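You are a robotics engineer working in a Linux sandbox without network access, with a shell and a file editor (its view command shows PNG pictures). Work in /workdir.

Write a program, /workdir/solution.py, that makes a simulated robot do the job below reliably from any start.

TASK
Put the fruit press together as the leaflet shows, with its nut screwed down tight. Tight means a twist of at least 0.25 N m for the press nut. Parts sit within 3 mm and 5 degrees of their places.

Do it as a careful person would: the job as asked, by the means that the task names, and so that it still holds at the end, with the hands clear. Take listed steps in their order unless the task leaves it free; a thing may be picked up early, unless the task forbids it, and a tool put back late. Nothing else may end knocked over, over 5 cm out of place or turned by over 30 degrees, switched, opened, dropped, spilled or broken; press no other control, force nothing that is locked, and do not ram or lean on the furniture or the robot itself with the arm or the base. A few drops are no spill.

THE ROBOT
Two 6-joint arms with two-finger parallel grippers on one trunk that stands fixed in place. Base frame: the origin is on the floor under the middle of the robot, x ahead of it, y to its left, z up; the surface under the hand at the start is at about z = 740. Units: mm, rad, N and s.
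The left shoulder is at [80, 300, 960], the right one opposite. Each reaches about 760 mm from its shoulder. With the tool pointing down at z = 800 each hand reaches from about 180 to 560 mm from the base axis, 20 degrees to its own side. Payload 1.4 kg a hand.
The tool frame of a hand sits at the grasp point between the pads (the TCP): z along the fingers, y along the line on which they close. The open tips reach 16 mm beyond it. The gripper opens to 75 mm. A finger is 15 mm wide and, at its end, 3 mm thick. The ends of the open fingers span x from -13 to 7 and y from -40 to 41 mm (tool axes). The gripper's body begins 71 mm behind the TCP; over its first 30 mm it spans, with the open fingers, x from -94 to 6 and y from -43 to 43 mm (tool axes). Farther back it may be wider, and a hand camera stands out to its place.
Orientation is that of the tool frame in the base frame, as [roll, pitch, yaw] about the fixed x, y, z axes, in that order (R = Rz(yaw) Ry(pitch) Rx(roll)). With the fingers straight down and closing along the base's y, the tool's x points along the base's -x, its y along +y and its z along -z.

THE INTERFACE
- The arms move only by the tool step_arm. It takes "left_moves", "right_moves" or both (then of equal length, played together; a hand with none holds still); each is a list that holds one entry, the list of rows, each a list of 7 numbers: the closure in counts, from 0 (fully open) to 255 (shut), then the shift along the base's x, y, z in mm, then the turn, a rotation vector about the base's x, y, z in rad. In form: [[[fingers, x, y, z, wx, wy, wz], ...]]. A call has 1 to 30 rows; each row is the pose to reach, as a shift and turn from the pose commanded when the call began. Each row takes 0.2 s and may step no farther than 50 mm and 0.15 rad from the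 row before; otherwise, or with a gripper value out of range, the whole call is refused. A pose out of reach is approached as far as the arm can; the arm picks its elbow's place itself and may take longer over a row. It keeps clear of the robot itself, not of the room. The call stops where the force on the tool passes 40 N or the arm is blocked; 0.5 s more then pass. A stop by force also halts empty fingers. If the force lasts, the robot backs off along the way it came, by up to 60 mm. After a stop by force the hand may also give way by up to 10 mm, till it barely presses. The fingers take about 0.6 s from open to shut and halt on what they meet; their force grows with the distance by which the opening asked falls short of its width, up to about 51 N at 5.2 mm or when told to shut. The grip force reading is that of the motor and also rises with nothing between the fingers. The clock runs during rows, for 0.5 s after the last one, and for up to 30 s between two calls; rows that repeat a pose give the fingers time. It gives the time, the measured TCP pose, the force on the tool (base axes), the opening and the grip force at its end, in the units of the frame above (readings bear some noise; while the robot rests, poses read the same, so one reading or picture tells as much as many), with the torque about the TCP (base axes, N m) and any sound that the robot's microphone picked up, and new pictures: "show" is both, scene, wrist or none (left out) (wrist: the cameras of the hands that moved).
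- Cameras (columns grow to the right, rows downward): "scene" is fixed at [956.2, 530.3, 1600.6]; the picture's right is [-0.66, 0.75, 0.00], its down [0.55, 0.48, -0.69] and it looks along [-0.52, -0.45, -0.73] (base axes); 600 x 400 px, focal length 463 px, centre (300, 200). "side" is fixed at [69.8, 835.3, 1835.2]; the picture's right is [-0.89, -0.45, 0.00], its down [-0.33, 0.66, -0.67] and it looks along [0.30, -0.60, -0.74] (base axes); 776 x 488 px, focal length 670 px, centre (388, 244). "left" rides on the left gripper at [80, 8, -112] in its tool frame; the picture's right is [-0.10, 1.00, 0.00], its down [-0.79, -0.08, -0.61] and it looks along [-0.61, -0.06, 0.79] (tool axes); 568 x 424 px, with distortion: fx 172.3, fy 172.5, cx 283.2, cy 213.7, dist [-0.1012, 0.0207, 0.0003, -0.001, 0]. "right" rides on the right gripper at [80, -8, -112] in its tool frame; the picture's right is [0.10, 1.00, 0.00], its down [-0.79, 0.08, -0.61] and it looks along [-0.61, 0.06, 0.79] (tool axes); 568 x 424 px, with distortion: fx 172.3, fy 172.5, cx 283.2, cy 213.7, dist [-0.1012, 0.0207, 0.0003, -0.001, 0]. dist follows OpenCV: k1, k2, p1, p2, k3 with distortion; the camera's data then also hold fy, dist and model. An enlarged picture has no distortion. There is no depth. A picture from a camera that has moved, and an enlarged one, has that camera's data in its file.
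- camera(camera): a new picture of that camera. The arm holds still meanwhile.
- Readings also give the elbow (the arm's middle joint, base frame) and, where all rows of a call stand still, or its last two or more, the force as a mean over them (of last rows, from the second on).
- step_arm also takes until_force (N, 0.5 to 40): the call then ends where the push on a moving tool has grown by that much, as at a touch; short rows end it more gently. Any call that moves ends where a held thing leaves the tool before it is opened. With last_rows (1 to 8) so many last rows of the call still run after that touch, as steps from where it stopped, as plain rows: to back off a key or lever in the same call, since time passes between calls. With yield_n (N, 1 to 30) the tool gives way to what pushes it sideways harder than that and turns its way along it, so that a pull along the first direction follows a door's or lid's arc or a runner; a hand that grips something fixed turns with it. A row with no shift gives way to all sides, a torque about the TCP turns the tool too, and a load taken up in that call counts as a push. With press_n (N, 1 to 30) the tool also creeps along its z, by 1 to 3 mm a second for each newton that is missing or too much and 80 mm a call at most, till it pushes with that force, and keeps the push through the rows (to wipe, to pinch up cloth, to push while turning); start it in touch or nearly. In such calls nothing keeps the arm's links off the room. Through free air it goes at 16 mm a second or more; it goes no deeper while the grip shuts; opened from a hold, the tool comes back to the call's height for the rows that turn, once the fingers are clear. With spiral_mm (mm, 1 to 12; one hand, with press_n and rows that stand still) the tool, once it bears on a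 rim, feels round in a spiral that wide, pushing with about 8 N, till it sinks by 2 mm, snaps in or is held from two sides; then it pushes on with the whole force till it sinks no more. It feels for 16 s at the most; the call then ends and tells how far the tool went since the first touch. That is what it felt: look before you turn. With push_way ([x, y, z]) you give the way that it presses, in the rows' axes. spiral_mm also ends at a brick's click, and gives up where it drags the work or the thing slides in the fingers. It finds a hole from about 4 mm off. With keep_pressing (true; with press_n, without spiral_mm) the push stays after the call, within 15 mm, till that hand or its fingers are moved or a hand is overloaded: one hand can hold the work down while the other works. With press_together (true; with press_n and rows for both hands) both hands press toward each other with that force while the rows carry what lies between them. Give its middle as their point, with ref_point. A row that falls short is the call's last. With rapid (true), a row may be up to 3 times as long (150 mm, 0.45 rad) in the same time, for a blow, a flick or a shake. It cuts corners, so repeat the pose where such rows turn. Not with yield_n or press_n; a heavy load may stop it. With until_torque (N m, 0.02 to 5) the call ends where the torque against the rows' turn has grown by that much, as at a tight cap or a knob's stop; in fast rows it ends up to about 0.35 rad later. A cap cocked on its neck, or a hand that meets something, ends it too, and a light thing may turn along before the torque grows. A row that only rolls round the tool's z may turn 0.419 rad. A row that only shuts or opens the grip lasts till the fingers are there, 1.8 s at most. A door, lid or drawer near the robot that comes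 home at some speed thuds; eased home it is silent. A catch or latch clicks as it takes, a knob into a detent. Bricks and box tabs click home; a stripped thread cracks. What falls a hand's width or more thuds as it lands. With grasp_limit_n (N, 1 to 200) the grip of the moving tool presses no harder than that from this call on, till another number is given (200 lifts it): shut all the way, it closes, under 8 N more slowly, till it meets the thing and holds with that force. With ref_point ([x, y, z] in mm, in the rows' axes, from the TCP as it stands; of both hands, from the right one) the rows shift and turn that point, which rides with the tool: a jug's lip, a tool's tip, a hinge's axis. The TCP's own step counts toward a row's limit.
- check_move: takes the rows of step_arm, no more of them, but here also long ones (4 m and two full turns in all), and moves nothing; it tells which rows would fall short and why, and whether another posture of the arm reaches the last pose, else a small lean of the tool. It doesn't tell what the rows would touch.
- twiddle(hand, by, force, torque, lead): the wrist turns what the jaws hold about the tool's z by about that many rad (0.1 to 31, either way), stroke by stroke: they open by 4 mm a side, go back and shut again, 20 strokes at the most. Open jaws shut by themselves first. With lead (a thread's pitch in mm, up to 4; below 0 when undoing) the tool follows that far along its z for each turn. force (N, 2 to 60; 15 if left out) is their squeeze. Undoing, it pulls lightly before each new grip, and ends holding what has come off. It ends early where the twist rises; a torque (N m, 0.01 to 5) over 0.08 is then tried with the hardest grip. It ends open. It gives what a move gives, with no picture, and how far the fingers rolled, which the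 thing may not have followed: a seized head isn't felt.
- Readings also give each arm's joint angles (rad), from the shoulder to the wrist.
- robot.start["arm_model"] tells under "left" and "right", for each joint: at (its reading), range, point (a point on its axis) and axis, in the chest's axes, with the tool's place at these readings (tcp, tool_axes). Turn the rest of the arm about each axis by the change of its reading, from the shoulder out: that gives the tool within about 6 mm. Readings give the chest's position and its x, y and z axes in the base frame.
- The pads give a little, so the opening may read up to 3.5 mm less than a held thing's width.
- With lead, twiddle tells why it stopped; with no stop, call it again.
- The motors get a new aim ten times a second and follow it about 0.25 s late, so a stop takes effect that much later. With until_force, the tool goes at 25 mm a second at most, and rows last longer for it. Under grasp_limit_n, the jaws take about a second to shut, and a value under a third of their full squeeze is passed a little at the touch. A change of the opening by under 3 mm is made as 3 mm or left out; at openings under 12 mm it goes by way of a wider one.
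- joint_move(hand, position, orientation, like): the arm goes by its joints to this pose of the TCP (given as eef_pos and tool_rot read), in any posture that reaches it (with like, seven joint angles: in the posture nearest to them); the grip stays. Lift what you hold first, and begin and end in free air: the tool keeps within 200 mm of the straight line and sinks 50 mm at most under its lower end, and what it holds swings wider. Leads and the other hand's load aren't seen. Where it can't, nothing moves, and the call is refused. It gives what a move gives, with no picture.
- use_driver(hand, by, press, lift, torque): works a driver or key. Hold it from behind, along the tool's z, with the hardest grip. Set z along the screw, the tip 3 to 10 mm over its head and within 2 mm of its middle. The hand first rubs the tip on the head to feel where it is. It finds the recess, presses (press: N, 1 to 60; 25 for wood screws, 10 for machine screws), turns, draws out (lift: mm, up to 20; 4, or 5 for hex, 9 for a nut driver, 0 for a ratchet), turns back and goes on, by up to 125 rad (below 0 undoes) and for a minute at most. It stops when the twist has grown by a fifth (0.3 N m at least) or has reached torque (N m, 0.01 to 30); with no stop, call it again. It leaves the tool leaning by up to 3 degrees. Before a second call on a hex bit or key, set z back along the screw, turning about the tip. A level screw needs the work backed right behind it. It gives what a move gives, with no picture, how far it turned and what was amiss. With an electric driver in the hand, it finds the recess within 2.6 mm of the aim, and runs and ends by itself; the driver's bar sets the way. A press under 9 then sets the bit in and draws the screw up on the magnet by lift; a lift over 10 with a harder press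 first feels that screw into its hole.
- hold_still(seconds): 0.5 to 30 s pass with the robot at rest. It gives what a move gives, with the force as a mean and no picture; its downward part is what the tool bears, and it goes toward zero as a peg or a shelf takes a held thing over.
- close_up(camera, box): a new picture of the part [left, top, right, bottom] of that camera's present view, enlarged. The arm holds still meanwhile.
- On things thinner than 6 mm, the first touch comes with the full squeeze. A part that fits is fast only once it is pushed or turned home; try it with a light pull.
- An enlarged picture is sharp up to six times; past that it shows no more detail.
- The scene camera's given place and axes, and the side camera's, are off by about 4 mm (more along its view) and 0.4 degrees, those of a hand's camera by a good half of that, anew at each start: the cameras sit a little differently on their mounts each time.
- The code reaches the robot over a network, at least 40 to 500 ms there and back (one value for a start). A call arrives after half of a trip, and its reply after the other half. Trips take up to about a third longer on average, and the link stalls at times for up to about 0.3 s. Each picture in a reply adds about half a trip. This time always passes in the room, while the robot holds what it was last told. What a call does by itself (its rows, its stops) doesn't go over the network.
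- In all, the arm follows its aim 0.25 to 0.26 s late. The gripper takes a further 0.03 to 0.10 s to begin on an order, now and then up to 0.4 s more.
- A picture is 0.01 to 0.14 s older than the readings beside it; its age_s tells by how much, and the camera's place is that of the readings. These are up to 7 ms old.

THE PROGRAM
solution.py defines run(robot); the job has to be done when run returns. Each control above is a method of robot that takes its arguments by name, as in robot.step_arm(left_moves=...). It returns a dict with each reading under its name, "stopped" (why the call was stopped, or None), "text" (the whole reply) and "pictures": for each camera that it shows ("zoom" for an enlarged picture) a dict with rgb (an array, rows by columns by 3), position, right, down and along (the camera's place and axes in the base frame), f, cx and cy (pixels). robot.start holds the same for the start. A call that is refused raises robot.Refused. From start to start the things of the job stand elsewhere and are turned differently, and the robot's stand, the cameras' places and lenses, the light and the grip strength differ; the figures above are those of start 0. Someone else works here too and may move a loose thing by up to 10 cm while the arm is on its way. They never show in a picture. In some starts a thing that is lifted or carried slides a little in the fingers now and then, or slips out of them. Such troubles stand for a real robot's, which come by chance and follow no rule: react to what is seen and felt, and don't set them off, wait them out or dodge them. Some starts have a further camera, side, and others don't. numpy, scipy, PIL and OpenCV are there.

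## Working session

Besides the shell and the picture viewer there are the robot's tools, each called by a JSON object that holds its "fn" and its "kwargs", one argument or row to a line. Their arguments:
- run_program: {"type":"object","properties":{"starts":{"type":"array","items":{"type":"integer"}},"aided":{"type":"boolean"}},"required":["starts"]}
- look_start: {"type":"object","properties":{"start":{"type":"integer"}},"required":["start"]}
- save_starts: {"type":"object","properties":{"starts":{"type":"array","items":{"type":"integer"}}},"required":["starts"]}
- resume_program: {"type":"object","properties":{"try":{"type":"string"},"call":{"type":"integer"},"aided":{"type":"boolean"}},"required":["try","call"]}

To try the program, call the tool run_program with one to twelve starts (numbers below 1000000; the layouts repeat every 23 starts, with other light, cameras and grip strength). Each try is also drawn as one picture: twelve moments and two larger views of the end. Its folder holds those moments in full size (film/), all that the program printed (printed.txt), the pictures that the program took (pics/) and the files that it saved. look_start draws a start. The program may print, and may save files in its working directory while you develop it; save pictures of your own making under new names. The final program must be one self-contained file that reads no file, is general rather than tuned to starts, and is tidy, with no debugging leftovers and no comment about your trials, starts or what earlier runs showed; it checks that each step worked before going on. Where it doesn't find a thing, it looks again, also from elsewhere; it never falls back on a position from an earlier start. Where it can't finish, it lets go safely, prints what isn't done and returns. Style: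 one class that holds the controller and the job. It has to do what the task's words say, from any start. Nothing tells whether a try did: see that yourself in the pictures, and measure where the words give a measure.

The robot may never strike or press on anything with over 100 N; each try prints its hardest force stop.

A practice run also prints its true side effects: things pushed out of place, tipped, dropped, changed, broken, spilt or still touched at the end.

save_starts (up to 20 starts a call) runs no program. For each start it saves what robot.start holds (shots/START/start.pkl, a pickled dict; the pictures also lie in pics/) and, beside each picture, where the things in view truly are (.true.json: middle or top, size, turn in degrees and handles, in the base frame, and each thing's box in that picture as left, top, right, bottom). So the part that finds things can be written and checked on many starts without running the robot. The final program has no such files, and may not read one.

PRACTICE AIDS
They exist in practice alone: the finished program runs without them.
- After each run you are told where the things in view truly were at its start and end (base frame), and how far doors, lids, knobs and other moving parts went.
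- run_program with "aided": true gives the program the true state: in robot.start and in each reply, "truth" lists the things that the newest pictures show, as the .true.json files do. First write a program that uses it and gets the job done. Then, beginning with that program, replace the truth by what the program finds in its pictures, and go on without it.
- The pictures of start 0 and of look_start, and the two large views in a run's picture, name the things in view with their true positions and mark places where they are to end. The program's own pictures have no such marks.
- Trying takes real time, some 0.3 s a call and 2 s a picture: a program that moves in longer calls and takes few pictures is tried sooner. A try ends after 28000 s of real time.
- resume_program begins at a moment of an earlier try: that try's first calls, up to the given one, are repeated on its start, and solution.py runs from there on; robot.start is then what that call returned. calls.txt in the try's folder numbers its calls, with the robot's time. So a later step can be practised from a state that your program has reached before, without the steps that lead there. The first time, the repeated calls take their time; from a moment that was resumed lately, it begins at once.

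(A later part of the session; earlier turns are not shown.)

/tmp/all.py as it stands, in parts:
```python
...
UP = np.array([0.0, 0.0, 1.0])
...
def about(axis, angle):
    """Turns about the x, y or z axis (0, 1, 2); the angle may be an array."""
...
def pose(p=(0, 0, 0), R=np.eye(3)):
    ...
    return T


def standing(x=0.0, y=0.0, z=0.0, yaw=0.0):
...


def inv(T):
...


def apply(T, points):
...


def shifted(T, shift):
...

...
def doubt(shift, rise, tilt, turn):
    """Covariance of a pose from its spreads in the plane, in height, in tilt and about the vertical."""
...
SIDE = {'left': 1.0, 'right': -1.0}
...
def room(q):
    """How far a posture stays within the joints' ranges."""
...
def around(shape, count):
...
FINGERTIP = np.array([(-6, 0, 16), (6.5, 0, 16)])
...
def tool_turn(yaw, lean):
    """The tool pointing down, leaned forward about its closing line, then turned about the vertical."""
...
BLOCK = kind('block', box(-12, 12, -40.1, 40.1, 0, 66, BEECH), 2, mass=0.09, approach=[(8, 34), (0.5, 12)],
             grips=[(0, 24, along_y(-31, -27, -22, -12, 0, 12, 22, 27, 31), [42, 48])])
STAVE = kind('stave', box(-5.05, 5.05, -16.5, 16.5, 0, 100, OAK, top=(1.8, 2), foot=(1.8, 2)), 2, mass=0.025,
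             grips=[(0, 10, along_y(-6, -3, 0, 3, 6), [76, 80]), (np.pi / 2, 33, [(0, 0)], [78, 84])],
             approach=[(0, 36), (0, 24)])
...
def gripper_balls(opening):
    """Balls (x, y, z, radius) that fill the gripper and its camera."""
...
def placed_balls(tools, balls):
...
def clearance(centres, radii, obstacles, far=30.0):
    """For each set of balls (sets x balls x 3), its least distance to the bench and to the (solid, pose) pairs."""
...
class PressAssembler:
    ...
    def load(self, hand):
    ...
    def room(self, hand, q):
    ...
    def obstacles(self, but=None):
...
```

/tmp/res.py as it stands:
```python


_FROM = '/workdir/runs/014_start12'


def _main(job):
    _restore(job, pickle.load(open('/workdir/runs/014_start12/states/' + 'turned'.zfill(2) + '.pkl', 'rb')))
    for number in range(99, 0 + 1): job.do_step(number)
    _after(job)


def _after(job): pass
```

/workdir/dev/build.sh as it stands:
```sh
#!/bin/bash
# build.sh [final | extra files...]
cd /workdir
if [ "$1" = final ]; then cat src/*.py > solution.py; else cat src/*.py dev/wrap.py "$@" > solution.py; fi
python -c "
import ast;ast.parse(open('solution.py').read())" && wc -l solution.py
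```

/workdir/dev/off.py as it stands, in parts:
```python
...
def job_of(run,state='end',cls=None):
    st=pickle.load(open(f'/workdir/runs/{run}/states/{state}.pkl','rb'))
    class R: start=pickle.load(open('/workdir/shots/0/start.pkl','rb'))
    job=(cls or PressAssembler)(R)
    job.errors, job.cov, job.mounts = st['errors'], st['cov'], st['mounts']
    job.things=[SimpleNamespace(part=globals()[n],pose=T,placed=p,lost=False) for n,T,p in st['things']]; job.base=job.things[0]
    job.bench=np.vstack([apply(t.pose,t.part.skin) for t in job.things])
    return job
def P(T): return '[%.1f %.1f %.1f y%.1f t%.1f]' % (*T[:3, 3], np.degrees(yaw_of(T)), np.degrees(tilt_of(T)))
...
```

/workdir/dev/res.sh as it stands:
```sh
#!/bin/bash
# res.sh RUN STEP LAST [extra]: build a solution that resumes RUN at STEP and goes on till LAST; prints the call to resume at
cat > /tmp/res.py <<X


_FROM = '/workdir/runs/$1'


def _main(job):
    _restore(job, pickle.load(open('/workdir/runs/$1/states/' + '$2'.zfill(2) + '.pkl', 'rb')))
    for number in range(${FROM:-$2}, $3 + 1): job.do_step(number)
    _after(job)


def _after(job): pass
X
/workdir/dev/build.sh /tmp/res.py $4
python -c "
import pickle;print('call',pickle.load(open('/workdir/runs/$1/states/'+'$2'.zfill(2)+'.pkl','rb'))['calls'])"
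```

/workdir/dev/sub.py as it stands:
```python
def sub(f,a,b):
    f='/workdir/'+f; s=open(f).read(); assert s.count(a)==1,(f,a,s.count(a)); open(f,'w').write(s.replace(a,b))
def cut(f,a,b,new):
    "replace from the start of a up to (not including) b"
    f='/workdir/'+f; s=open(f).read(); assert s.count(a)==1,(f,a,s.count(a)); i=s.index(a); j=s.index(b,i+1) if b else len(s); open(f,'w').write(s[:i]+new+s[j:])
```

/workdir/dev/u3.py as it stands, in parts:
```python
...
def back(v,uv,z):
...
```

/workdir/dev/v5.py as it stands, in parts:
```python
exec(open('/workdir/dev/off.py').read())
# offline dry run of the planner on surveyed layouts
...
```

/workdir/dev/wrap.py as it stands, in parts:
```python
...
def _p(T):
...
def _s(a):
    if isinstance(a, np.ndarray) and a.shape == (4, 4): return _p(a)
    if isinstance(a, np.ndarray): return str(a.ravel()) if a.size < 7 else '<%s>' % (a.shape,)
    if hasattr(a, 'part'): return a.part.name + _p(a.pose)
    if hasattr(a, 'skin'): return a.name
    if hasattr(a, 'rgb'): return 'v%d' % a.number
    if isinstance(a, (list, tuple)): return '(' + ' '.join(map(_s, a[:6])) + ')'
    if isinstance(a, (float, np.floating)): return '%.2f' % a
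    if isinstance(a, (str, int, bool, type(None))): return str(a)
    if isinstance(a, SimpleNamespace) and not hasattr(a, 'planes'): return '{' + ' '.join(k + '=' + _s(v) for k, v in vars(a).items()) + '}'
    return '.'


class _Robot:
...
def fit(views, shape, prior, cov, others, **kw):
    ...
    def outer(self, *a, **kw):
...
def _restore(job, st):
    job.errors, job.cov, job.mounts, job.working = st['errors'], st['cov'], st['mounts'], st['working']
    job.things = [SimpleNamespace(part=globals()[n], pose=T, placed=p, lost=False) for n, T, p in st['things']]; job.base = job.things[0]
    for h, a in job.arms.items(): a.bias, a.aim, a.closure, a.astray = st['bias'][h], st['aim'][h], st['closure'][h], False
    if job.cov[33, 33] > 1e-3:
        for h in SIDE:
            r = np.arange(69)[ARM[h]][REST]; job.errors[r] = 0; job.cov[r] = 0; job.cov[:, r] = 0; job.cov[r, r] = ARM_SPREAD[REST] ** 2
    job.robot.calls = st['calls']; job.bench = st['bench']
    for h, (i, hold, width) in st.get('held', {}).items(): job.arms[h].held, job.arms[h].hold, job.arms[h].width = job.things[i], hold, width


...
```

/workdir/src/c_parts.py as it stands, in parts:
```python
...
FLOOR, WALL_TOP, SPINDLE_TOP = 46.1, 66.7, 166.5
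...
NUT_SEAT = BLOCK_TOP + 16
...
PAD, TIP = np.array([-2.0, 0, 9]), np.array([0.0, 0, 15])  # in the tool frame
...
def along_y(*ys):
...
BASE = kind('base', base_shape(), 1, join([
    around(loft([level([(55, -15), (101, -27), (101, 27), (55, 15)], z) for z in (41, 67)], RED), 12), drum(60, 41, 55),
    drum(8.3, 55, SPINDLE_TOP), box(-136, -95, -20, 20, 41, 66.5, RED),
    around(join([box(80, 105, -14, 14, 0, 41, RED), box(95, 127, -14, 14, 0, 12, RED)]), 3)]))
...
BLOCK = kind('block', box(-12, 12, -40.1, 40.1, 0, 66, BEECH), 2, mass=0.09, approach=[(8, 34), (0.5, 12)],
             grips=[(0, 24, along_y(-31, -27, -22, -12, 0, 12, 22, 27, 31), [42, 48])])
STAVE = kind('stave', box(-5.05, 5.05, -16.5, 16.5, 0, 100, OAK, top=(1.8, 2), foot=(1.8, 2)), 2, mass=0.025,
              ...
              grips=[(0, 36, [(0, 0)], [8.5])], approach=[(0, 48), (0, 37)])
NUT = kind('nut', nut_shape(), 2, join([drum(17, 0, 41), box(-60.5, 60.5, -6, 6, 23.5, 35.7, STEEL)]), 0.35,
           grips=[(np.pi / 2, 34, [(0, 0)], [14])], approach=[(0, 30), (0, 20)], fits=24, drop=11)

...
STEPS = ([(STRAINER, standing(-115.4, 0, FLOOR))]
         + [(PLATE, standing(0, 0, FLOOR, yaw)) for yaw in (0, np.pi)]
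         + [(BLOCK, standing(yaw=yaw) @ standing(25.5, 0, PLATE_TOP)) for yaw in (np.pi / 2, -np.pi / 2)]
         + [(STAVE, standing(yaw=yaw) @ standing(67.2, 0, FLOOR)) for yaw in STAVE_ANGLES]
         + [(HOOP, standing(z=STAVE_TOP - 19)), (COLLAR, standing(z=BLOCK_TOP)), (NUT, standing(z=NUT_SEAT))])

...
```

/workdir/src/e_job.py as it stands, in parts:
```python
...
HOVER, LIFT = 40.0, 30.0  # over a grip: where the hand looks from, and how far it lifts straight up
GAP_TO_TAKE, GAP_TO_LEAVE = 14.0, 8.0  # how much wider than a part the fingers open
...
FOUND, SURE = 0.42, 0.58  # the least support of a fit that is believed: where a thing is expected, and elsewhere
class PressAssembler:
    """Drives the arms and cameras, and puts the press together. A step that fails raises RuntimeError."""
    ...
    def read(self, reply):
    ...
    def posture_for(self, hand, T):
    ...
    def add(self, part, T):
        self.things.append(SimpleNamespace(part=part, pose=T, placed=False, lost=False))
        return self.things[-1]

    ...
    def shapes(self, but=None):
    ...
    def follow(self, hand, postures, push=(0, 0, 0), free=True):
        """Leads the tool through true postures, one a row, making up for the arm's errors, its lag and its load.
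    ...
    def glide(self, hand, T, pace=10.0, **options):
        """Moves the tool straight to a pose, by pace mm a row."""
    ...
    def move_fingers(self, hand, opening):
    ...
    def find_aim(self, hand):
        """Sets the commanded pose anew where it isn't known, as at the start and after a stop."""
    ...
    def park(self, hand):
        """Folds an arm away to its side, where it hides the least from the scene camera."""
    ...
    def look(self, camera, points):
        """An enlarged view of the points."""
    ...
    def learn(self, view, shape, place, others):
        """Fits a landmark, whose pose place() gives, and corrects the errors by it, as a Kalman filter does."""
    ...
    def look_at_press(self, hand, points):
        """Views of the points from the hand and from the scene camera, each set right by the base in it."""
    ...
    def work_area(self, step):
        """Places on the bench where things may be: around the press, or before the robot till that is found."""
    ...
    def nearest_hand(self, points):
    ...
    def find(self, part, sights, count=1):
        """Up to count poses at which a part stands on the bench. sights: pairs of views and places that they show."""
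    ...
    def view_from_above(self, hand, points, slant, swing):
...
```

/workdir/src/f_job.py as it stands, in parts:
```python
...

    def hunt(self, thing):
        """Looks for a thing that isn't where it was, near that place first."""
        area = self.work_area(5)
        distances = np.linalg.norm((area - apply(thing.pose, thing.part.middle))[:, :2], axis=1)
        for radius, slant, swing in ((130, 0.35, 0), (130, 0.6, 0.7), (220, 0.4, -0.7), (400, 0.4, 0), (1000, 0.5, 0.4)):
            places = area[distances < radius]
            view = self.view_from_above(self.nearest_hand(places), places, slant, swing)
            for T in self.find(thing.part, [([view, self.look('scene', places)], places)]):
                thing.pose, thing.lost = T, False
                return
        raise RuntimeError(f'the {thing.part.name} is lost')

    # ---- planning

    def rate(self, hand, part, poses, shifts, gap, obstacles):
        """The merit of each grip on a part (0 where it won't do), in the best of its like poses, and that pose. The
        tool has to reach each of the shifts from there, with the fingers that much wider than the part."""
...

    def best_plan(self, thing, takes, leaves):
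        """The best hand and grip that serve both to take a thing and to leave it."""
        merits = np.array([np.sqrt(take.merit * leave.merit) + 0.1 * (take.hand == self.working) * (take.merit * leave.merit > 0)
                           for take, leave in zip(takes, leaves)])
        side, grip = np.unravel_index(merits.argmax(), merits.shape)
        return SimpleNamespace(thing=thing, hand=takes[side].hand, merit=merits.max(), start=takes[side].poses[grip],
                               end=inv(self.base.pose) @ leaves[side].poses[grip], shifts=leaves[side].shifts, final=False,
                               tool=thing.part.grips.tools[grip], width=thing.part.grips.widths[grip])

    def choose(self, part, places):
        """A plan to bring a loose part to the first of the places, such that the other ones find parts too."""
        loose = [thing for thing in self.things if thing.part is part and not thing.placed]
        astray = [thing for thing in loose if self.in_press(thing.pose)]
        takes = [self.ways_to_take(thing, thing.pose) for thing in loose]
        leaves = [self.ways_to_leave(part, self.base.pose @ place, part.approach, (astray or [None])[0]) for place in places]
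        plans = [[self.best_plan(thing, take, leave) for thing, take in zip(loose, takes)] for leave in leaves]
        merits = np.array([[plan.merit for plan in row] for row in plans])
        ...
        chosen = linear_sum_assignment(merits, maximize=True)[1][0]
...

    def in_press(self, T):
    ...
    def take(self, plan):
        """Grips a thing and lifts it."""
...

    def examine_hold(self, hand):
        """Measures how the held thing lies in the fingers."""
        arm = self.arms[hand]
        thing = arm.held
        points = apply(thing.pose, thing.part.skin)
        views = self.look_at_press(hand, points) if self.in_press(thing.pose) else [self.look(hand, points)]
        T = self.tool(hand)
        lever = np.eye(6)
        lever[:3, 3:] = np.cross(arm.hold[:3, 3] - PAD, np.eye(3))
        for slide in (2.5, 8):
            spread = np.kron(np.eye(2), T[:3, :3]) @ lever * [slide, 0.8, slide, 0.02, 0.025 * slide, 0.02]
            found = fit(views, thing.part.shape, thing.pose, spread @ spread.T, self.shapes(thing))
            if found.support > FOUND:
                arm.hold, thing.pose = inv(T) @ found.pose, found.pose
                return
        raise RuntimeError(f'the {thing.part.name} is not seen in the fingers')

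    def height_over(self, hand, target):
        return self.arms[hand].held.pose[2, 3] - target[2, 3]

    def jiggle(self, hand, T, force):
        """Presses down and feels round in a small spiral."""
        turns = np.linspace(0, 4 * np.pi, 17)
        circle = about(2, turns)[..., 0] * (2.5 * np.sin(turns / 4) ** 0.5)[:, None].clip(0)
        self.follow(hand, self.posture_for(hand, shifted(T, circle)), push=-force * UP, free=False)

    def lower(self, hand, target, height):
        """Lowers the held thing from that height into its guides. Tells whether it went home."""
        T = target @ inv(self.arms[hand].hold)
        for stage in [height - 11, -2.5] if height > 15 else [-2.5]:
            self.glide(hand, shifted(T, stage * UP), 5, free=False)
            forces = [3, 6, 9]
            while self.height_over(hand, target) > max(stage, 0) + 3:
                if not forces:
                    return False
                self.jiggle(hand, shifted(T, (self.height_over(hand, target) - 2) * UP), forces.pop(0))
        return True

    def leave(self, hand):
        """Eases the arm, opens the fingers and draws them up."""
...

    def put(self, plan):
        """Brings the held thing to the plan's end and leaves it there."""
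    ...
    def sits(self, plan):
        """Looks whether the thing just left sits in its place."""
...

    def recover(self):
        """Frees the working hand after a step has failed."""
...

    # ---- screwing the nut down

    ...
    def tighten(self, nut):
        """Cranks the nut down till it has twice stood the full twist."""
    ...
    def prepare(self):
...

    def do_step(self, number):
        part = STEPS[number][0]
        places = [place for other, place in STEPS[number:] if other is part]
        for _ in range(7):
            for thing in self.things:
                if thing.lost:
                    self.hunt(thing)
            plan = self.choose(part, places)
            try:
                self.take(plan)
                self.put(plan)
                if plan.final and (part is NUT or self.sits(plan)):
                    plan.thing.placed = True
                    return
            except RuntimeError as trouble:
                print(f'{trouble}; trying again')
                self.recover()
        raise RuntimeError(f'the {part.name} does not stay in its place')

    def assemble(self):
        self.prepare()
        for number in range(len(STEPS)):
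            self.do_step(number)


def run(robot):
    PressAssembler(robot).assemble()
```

```bash
cd /workdir && python - <<'E'
exec(open('/workdir/dev/sub.py').read())
C='src/c_parts.py'; J='src/e_job.py'; F='src/f_job.py'
sub(C,"STEEL)]), 0.35,\n           grips=[(np.pi / 2, 34, [(0, 0)], [14])], approach=[(0, 30), (0, 20)], fits=24, drop=11)","STEEL)]), 0.29,\n           grips=[(np.pi / 2, 34, [(0, 0)], [14])], approach=[(0, 19), (0, 9)], fits=24)")
sub(C,"(NUT, standing(z=NUT_SEAT))","(NUT, standing(z=SPINDLE_TOP - 5))")
sub(J,"self.things.append(SimpleNamespace(part=part, pose=T, placed=False, lost=False))","self.things.append(SimpleNamespace(part=part, pose=T, placed=False, lost=False, failures=[]))")
cut(F,"    def hunt(self","    # ---- planning",'''    def hunt(self, thing):
        """Looks for a thing that isn't seen where it should be: from other sides, and ever farther around."""
        area, middle = self.work_area(5), apply(thing.pose, thing.part.middle)
        distances = np.linalg.norm((area - middle)[:, :2], axis=1)
        for radius, slant, swing in ((130, 0.35, 0), (130, 0.6, 0.7), (220, 0.4, -0.7), (400, 0.4, 0), (1000, 0.5, 0.4)):
            places = area[distances < radius]
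            points = np.vstack([places, apply(thing.pose, thing.part.skin)])
            views = [self.view_from_above(self.nearest_hand(places), points, slant, swing), self.look('scene', points)]
            self.learn(views[0], BASE.shape, self.press_pose, self.shapes(self.base))
            found = fit(views, thing.part.shape, thing.pose, doubt(4, 3, 0.03, 0.08), self.shapes(thing))
            for T in [found.pose] if found.support > SURE else self.find(thing.part, [(views, places)]):
                thing.pose, thing.lost = T, False
                return
        raise RuntimeError(f'the {thing.part.name} is lost')

''')
cut(F,"    def best_plan(self","    def choose(self",'''    def best_plan(self, thing, takes, leaves):
        """The best hand and grip that serve both to take a thing and to leave it. Grips that have failed count less."""
        grips = thing.part.grips
        merits = np.sqrt([take.merit * leave.merit for take, leave in zip(takes, leaves)])
        for side, hand in enumerate(SIDE):
            merits[side] += 0.1 * (hand == self.working) * (merits[side] > 0)
            for failed in thing.failures:
                merits[side, np.abs(grips.tools[:, :3, 2] @ failed.tool[:3, 2]) > 0.97] *= 0.85 if hand == failed.hand else 1
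        side, grip = np.unravel_index(merits.argmax(), merits.shape)
        return SimpleNamespace(thing=thing, hand=takes[side].hand, merit=merits.max(), start=takes[side].poses[grip],
                               end=inv(self.base.pose) @ leaves[side].poses[grip], shifts=leaves[side].shifts, final=False,
                               tool=grips.tools[grip], width=grips.widths[grip])

''')
cut(F,"    def examine_hold(self","    def leave(self",'''    def examine_hold(self, hand):
        """Measures how the held thing lies in the fingers. A slide is believed only where it fits clearly better."""
        arm = self.arms[hand]
        thing = arm.held
        points = apply(thing.pose, thing.part.skin)
        views = self.look_at_press(hand, points) if self.in_press(thing.pose) else [self.look(hand, points)]
        T = self.tool(hand)
        lever = np.eye(6)
        lever[:3, 3:] = np.cross(arm.hold[:3, 3] - PAD, np.eye(3))
        best, expected = FOUND - 0.05, thing.pose
        for slide, swing in ((1.5, 0.022), (3.5, 0.06), (8, 0.2)):
            spread = np.kron(np.eye(2), T[:3, :3]) @ lever * [slide, 0.7, slide, 0.015, swing, 0.02]
            found = fit(views, thing.part.shape, expected, spread @ spread.T, self.shapes(thing))
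            if found.support > best + 0.05:
                best, arm.hold, thing.pose = found.support, inv(T) @ found.pose, found.pose

    def height_over(self, hand, target):
        return self.arms[hand].held.pose[2, 3] - target[2, 3]

    def jiggle(self, hand, T, radius, force):
        """Presses down and feels round in a spiral, out to that radius and back."""
        turns = np.arange(0, 3 + radius / 2, 1 / 7)[1:]
        radii = radius * np.minimum(turns / (turns[-1] - 0.5), 2 * (turns[-1] - turns))
        circle = about(2, 2 * np.pi * turns)[..., 0] * radii[:, None]
        self.follow(hand, self.posture_for(hand, shifted(T, circle)), push=-force * UP, free=False)

    def lower(self, hand, target, height):
        """Lowers the held thing from that height into its guides. Tells whether it went home."""
        T = target @ inv(self.arms[hand].hold)
        for stage in [height - 11, -3] if height > 15 else [-3]:
            self.glide(hand, shifted(T, stage * UP), 5, free=False)
            searches = [(3, 3), (7, 3), (11, 4), (5, 8)]
            while self.height_over(hand, target) > max(stage, 0) + 3:
                if not searches:
                    return False
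                self.jiggle(hand, shifted(T, (self.height_over(hand, target) - 2) * UP), *searches.pop(0))
        return True

''')
cut(F,"    def recover(self","    # ---- screwing",'''    def recover(self, plan):
        """Frees the hand after a plan has failed; what it still holds goes back to where it was taken from."""
        hand, arm = plan.hand, self.arms[plan.hand]
        self.find_aim(hand)
        if not arm.held:
            self.move_fingers(hand, arm.opening + GAP_TO_LEAVE + 2)
        self.glide(hand, shifted(self.tool(hand), (10 if arm.held else LIFT) * UP), free=False)
        if arm.held:
            plan.end, plan.shifts, plan.final = inv(self.base.pose) @ plan.start, np.outer([36, 24], UP), False
            self.put(plan)

''')
cut(F,"    def do_step(self",None,'''    def do_step(self, number):
        """Brings a part to its place in that step of the leaflet, and sees that it sits there."""
        part = STEPS[number][0]
        places = [place for other, place in STEPS[number:] if other is part]
        for _ in range(8):
            for thing in self.things:
                if thing.lost:
                    self.hunt(thing)
            plan = self.choose(part, places)
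            try:
                self.take(plan)
                self.put(plan)
                if not plan.final:
                    continue
                if self.sits(plan):
                    plan.thing.placed = True
                    return plan.thing
                print(f'the {part.name} does not sit right; trying again')
            except RuntimeError as trouble:
                print(f'{trouble}; trying again')
                self.recover(plan)
            plan.thing.failures.append(plan)
        raise RuntimeError(f'the {part.name} does not stay in its place')

    def assemble(self):
        self.prepare()
        for number in range(len(STEPS)):
            last = self.do_step(number)
        self.tighten(last)
        self.park(self.working)


def run(robot):
    PressAssembler(robot).assemble()
''')
W='dev/wrap.py'
sub(W,"pose=T, placed=p, lost=False)","pose=T, placed=p, lost=False, failures=[])")
sub('dev/off.py',"placed=p,lost=False)","placed=p,lost=False,failures=[])")
sub(W,"    if isinstance(a, (str, int, bool, type(None)))","    if isinstance(a, (str, int, bool, np.bool_, type(None)))")
sub(W,"    if hasattr(a, 'part'): return","    if hasattr(a, 'merit') and hasattr(a, 'tool'): return '{%s %s merit %.2f w%d lean %.0f pad %s %s -> %s%s}' % (a.thing.part.name, a.hand, a.merit, a.width, np.degrees(np.arccos(-a.tool[2, 2])), apply(a.tool, PAD).round(), _p(a.start), _p(a.end), '' if a.final else ' RELAY')\n    if hasattr(a, 'part'): return")
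E
dev/build.sh; cat dev/fake.py; timeout 500 python dev/v5.py 2,6,7,14,5,8,13
```

```text
1712 solution.py
# crude stand-in robot: perfect arm, blank pictures; only to catch syntax / shape errors
import pickle,sys,os
src=open('/workdir/solution.py').read(); exec(compile(src,'solution.py','exec'))
class Fake:
    class Refused(Exception): pass
    def __init__(s,n):
        s.start=pickle.load(open(f'/workdir/shots/{n}/start.pkl','rb')); s.r={k:v for k,v in s.start.items() if k!='pictures'}; s.r['text']=''
        s.T={h:pose(s.r[h+'_eef_pos'],Rotation.from_euler('xyz',s.r[h+'_tool_rot']).as_matrix()) for h in SIDE}
    def rep(s):
        for h in SIDE: s.r[h+'_eef_pos']=s.T[h][:3,3]; s.r[h+'_tool_rot']=Rotation.from_matrix(s.T[h][:3,:3]).as_euler('xyz')
        return dict(s.r)
    def joint_move(s,hand,position,orientation): s.T[hand]=pose(position,Rotation.from_euler('xyz',orientation).as_matrix()); return s.rep()
    def step_arm(s,**kw):
        for h in SIDE:
            if h+'_moves' in kw: row=kw[h+'_moves'][0][-1]; s.T[h]=twist(s.T[h],np.array(row[1:])); s.r[h+'_opening']=75*(1-row[0]/255); s.r['clock']+=.2*len(kw[h+'_moves'][0])+.7
        return s.rep()
    def close_up(s,camera,box): return dict(s.rep(),pictures={'zoom':s.start['pictures'][camera]})
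os.makedirs('/tmp/fake',exist_ok=True); os.chdir('/tmp/fake')
PressAssembler.learn0=PressAssembler.learn
def learn(self,*a): self.learn0(*a); return True
PressAssembler.learn=learn
run(Fake(int(sys.argv[1])))
2 str:l3.7/15/3 hal:l2.6/55/7 hal*:r3.8/15/34 hal:r4.0/30/24 blo:r3.7/55/24 blo:r3.9/30/24 sta:l3.6/60/10 sta:r3.3/65/10 sta:l3.9/35/10 sta:r3.9/40/10 sta:r4.0/35/10 sta:r3.9/50/10 sta:l3.5/35/10 sta:l3.7/35/10 sta:r3.9/35/10 sta:l4.0/30/10 hoo:l3.9/35/15 
   16 collar FAIL no hand can bring the collar to its place 1s
 
   17 nut FAIL no hand can bring the nut to its place 4s

6 str:l3.7/20/3 hal:l2.6/55/7 hal:r2.8/60/34 blo*:r3.6/45/24 blo:r3.4/40/24 blo*:r3.8/50/24 blo:r3.9/40/24 sta:r3.7/45/33 sta:r3.8/55/10 sta:l3.9/40/10 sta:r3.9/30/10 sta:r4.1/25/10 sta:l3.9/35/10 sta:r3.7/30/10 sta:l3.5/40/10 sta:r3.7/60/10 sta:l3.9/35/10 hoo:l3.8/50/15 col:l4.0/45/36 nut:l4.0/45/34
7 str:l3.7/20/3 hal:l2.6/55/7 hal:r2.8/-30/34 blo:r3.5/30/24 blo:r2.5/30/24 sta:r3.6/45/33 sta:r3.7/60/10 sta:l3.9/40/10 sta:r3.9/35/10 sta:r4.1/25/10 sta:l3.9/35/10 sta:r3.7/30/10 sta:l3.5/40/10 sta:l3.0/45/33 sta:l4.0/35/10 hoo:l3.8/50/15 col:l4.0/45/36 nut:l4.0/45/34
14 str:l3.7/15/3 hal*:r3.9/10/24 hal:r2.6/55/7 hal:r2.7/-30/34 blo:r3.9/35/24 blo:r3.9/30/24 sta:l3.7/55/10 sta:r3.6/60/10 sta:l3.9/35/10 sta:r3.9/35/10 sta:r4.1/30/10 sta:l4.0/25/10 sta:l3.7/35/10 sta:r3.6/35/10 sta:r4.1/30/10 sta:l4.0/25/10 hoo:l3.9/40/15 col:l4.0/35/36 nut:l4.0/35/34
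5 str:l3.7/15/3 hal:l2.9/60/34 hal:l4.0/30/24 blo:l3.4/40/24 blo*:l3.9/30/24 blo:l3.6/-0/24 sta:l4.1/10/10 sta:l4.1/10/10 sta:l4.0/25/10 sta:l4.0/25/10 sta:l4.1/10/10 sta:l4.1/10/10 sta:l3.9/10/10 sta:l3.7/35/10 sta:l3.7/55/10 sta:l3.0/45/33 hoo:l4.0/10/15 col:l4.1/25/36 
   17 nut FAIL no hand can bring the nut to its place 8s

8 str:r3.7/15/3 hal:r2.9/-30/34 hal:r2.9/-30/34 blo:r3.9/30/24 
   4 block FAIL no hand can bring the block to its place 6s
 sta:r3.8/30/33 sta:r4.0/40/10 sta:r3.9/45/10 sta:r4.1/20/10 sta:r4.1/10/10 sta:r4.1/20/10 sta:r3.9/10/10 sta:r4.1/10/10 sta:r3.8/60/10 sta:l3.8/45/10 hoo:l3.8/50/15 col:r4.0/25/36 nut:r3.9/45/34
13 str:l3.7/15/3 hal:r2.5/55/7 hal:r2.8/-35/34 blo:r3.9/30/24 blo:r3.9/30/24 sta:l3.8/50/10 sta:r3.8/45/10 sta:l3.9/30/10 sta:r3.9/25/10 sta:r4.1/15/10 sta:l4.0/25/10 sta:r3.7/25/10 sta:r3.9/15/10 sta:l4.0/30/10 sta:l4.1/25/10 hoo:l3.8/45/15 col:l4.0/35/36 nut:l4.0/35/34
```

```bash
cd /workdir && sed -i 's/^    for number in range(${FROM:-$2}, $3 + 1): job.do_step(number)/    for number in range(${FROM:-$2}, $3 + 1): job.do_step(number) if number < 18 else (job.tighten([t for t in job.things if t.part is NUT][0]), job.park(job.working))/' dev/res.sh && grep -n "for number" dev/res.sh; python - <<'E'
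exec(open('/workdir/dev/off.py').read())
J=job_of('008_start8')
for t in J.things:
    if t.part is not STAVE: print(t.part.name,P(t.pose))
t=json.load(open('/workdir/shots/8/pics/000_scene.true.json')); t=t if isinstance(t,list) else t['things']
print([(x['name'],x['centre'],x['yaw']) for x in t if x['name']!='oak stave'])
E
timeout 300 python dev/v5.py 8 v | head -7
```

```text
11:    for number in range(${FROM:-$2}, $3 + 1): job.do_step(number) if number < 18 else (job.tighten([t for t in job.things if t.part is NUT][0]), job.park(job.working))
base [518.6 -148.1 740.0 y0.1 t0.0]
rack [514.1 -372.5 740.0 y97.5 t0.0]
rack [503.8 97.6 740.0 y81.5 t0.0]
block [631.8 -317.3 740.0 y63.1 t0.0]
block [662.5 -402.7 740.0 y77.7 t0.0]
half plate [380.6 -335.7 740.0 y6.4 t0.0]
half plate [388.3 -484.8 740.0 y7.3 t0.0]
holder [403.2 2.6 740.0 y151.3 t0.0]
strainer [403.2 2.6 748.0 y151.3 t0.0]
collar [375.0 -93.9 740.0 y0.0 t0.0]
hoop [740.1 168.1 740.0 y-3.6 t0.0]
[('steel hoop', [741.0, 164.0, 751.0], -110.0), ('half plate', [411.0, -334.0, 761.0], -84.0), ('press block', [632.0, -319.0, 773.0], -117.0), ('half plate', [421.0, -480.0, 761.0], -83.0), ('press block', [663.0, -404.0, 773.0], -101.0), ('thrust collar', [379.0, -97.0, 748.0], -98.0)]
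0 str:r3.7/15/3 [403.2 2.6 748.0 y151.3 t0.0] [403.2 -148.4 786.1 y-179.9 t0.0] [ 0.    0.   32.46] 0.07142043113708496
1 hal:r2.9/-30/34 [380.6 -335.7 740.0 y6.4 t0.0] [518.6 -148.1 786.1 y0.1 t0.0] [33.   -8.   33.06] 0.2108922004699707
2 hal:r2.9/-30/34 [388.3 -484.8 740.0 y7.3 t0.0] [518.6 -148.1 786.1 y-179.9 t0.0] [33.    8.   33.06] 0.11637330055236816
3 blo:r3.9/30/24 [631.8 -317.3 740.0 y63.1 t0.0] [518.6 -122.6 808.1 y90.1 t0.0] [ 0.   31.   52.31] 0.15945005416870117
5 sta:r3.8/30/33 [491.5 14.5 748.0 y81.5 t0.0] [582.5 -127.2 786.1 y18.1 t0.0] [ 0.    0.   88.31] 0.7604665756225586
6 sta:r4.0/40/10 [497.6 56.0 748.0 y81.5 t0.0] [582.6 -168.7 786.1 y162.1 t0.0] [ 0.    0.   86.83] 0.7309243679046631
7 sta:r3.9/45/10 [503.8 97.6 748.0 y81.5 t0.0] [558.0 -93.6 786.1 y54.1 t0.0] [ 0.    6.   86.96] 0.6278846263885498
```

```bash
cd /workdir && cat > dev/y3.py <<'E'
exec(open('/workdir/dev/off.py').read())
def explore(J,thing,skews=(0,),places=(-36,-31,-22,0,22,31,36),heights=(42,48,54),top=4,leans=range(-70,86,5)):
    obst=J.obstacles(thing); balls=gripper_balls(24+14)
    for hand in SIDE:
      for skew in skews:
        rows=[]
        for yaw,lean,y,h in product((-np.pi/2,np.pi/2),np.radians(leans),places,heights):
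            R=tool_turn(yaw+np.radians(skew),lean); rows.append((pose(np.r_[(0,y)-(R@PAD)[:2],h-(FINGERTIP@R.T)[:,2].min()],R),np.degrees(yaw),np.degrees(lean),y,h))
        G=np.array([r[0] for r in rows]); stops=[shifted(thing.pose@G,s*UP) for s in (0,40)]
        spare=np.min([J.room(hand,J.posture_for(hand,T)) for T in stops],0); ok=np.nonzero(spare>0)[0]
        if not len(ok): continue
        clear=np.min([clearance(placed_balls(T[ok],balls),balls[:,3],obst,8) for T in stops],0)
        best=sorted([(min(spare[i]/0.2,1)+1.5*min(c/5,1),spare[i],c,*rows[i][1:]) for i,c in zip(ok,clear)],key=lambda r:-r[0])
        for b in best[:top]: print(' ',hand,'skew',skew,'score %.2f spare %.2f clear %.1f yaw %.0f lean %.0f y %d h %d'%b)
for s in (8,11):
    J=job_of('008_start%d'%s)
    for t in J.things:
        if t.part is BLOCK: print(s,P(t.pose)); explore(J,t,(0,-15,15,-30,30,-45,45),top=2)
E
python dev/y3.py
```

```text
8 [631.8 -317.3 740.0 y63.1 t0.0]
  right skew 0 score 2.50 spare 0.24 clear 8.0 yaw -90 lean 20 y 36 h 42
  right skew 0 score 2.50 spare 0.22 clear 8.0 yaw -90 lean 20 y 36 h 48
  right skew -15 score 2.50 spare 0.20 clear 8.0 yaw -90 lean 25 y 22 h 42
  right skew -15 score 2.50 spare 0.32 clear 8.0 yaw -90 lean 25 y 31 h 42
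  right skew 15 score 2.50 spare 0.24 clear 8.0 yaw -90 lean 20 y 31 h 42
  right skew 15 score 2.50 spare 0.21 clear 8.0 yaw -90 lean 20 y 31 h 48
  right skew -30 score 2.50 spare 0.28 clear 8.0 yaw -90 lean 30 y 31 h 42
  right skew -30 score 2.50 spare 0.26 clear 8.0 yaw -90 lean 30 y 31 h 48
  right skew 30 score 2.50 spare 0.25 clear 8.0 yaw -90 lean 20 y 31 h 42
  right skew 30 score 2.50 spare 0.22 clear 8.0 yaw -90 lean 20 y 31 h 48
  right skew -45 score 2.28 spare 0.16 clear 5.5 yaw -90 lean 45 y 36 h 54
  right skew -45 score 2.14 spare 0.13 clear 6.5 yaw -90 lean 40 y 36 h 42
  right skew 45 score 2.50 spare 0.21 clear 8.0 yaw -90 lean 20 y 31 h 42
  right skew 45 score 2.50 spare 0.28 clear 8.0 yaw -90 lean 20 y 36 h 42
8 [662.5 -402.7 740.0 y77.7 t0.0]
  right skew 0 score 1.80 spare 0.06 clear 7.8 yaw -90 lean 25 y 36 h 48
  right skew 0 score 1.69 spare 0.33 clear 2.3 yaw -90 lean 30 y 31 h 54
  right skew -15 score 2.50 spare 0.23 clear 8.0 yaw -90 lean 45 y -36 h 42
  right skew -15 score 2.50 spare 0.22 clear 8.0 yaw -90 lean 45 y -36 h 48
  right skew 15 score 2.50 spare 0.36 clear 6.2 yaw -90 lean 30 y 36 h 54
  right skew 15 score 2.19 spare 0.92 clear 4.0 yaw -90 lean 45 y 36 h 54
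  right skew -30 score 2.50 spare 0.24 clear 8.0 yaw -90 lean 40 y 0 h 42
  right skew -30 score 2.50 spare 0.23 clear 8.0 yaw -90 lean 40 y 0 h 48
  right skew 30 score 2.50 spare 0.25 clear 7.3 yaw -90 lean 30 y 36 h 54
  right skew 30 score 2.42 spare 0.94 clear 4.7 yaw -90 lean 50 y 36 h 54
  right skew -45 score 2.50 spare 0.21 clear 6.5 yaw -90 lean 40 y 22 h 42
  right skew -45 score 2.50 spare 0.33 clear 6.5 yaw -90 lean 40 y 31 h 42
  right skew 45 score 2.50 spare 0.22 clear 5.0 yaw -90 lean 45 y 0 h 48
  right skew 45 score 2.50 spare 0.21 clear 5.0 yaw -90 lean 45 y 0 h 54
11 [731.3 235.7 740.0 y-11.4 t0.0]
  left skew -30 score -5.04 spare 0.20 clear -20.1 yaw 90 lean 75 y 36 h 42
  left skew -30 score -5.09 spare 0.19 clear -20.1 yaw 90 lean 75 y 31 h 42
  left skew -45 score 1.63 spare 0.21 clear 2.1 yaw 90 lean 60 y -36 h 54
  left skew -45 score 0.45 spare 0.22 clear -1.8 yaw 90 lean 60 y -36 h 48
  left skew 45 score 2.50 spare 0.34 clear 5.1 yaw -90 lean 70 y -36 h 54
  left skew 45 score 2.50 spare 0.32 clear 5.1 yaw -90 lean 70 y -31 h 54
11 [578.9 311.6 740.0 y166.8 t0.0]
  left skew 0 score 2.50 spare 0.21 clear 8.0 yaw -90 lean 5 y 36 h 42
  left skew 0 score 2.50 spare 0.23 clear 8.0 yaw -90 lean 10 y 22 h 42
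  left skew -15 score 2.50 spare 0.24 clear 8.0 yaw -90 lean 10 y 22 h 42
  left skew -15 score 2.50 spare 0.22 clear 8.0 yaw -90 lean 10 y 22 h 48
  left skew 15 score 2.50 spare 0.24 clear 5.5 yaw -90 lean -20 y 31 h 48
  left skew 15 score 2.50 spare 0.22 clear 8.0 yaw -90 lean -20 y 31 h 54
  left skew -30 score 2.50 spare 0.25 clear 8.0 yaw -90 lean 10 y 22 h 42
  left skew -30 score 2.50 spare 0.22 clear 8.0 yaw -90 lean 10 y 22 h 48
  left skew 30 score 2.50 spare 0.23 clear 6.8 yaw -90 lean -20 y -36 h 54
  left skew 30 score 2.50 spare 0.27 clear 6.8 yaw -90 lean -20 y -31 h 54
  left skew -45 score 2.50 spare 0.25 clear 8.0 yaw -90 lean 10 y 22 h 42
  left skew -45 score 2.50 spare 0.23 clear 8.0 yaw -90 lean 10 y 22 h 48
  left skew 45 score 2.50 spare 0.24 clear 6.0 yaw -90 lean -20 y -36 h 54
  left skew 45 score 2.50 spare 0.23 clear 6.8 yaw -90 lean -20 y -31 h 54
```

```bash
cd /workdir && python - <<'E'
exec(open('/workdir/dev/sub.py').read())
sub('src/c_parts.py',"along_y(-31, -27, -22, -12, 0, 12, 22, 27, 31), [42, 48])","along_y(-34, -30, -23, -12, 0, 12, 23, 30, 34), [42, 48, 53])")
E
timeout 300 python dev/v5.py 8,6,7; dev/build.sh; timeout 120 python dev/fake.py 0; tail -5 /tmp/fake/log.txt
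```

```text
8 str:r3.7/15/3 hal:r2.9/-30/34 hal:r2.9/-30/34 blo:r3.9/30/24 blo:r3.1/30/24 sta:r3.8/30/33 sta:r4.0/40/10 sta:r3.9/45/10 sta:r4.0/25/10 sta:r4.1/10/10 sta:r4.1/20/10 sta:r3.9/10/10 sta:r3.9/10/10 sta:r3.8/60/10 sta:l3.8/45/10 hoo:l3.8/50/15 col:r4.0/25/36 nut:r3.9/45/34
6 str:l3.7/20/3 hal:l2.6/55/7 hal:r2.8/60/34 blo:r3.1/30/24 blo:r3.1/30/24 sta:r3.7/45/33 sta:r3.8/55/10 sta:l3.9/40/10 sta:r3.9/30/10 sta:r4.1/25/10 sta:l3.9/35/10 sta:r3.7/30/10 sta:l3.5/40/10 sta:r3.7/60/10 sta:l3.9/35/10 hoo:l3.8/50/15 col:l4.0/45/36 nut:l4.0/45/34
7 str:l3.7/20/3 hal:l2.6/55/7 hal:r2.8/-30/34 blo:r3.7/30/24 blo:r3.0/30/24 sta:r3.6/45/33 sta:r3.7/60/10 sta:l3.9/40/10 sta:r3.9/35/10 sta:r4.1/25/10 sta:l3.9/35/10 sta:r3.7/30/10 sta:l3.5/40/10 sta:l3.0/45/33 sta:l4.0/35/10 hoo:l3.8/50/15 col:l4.0/45/36 nut:l4.0/45/34
1712 solution.py
:
  File "solution.py", line 1710, in run
  File "solution.py", line 1700, in _main
  File "solution.py", line 1535, in assemble
  File "solution.py", line 1508, in prepare
  File "solution.py", line 1634, in outer
  File "solution.py", line 1187, in survey
RuntimeError: not to be found: half plate

  File "solution.py", line 1634, in outer
  File "solution.py", line 1187, in survey
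RuntimeError: not to be found: half plate

  90.4    46  END cpu 58
```

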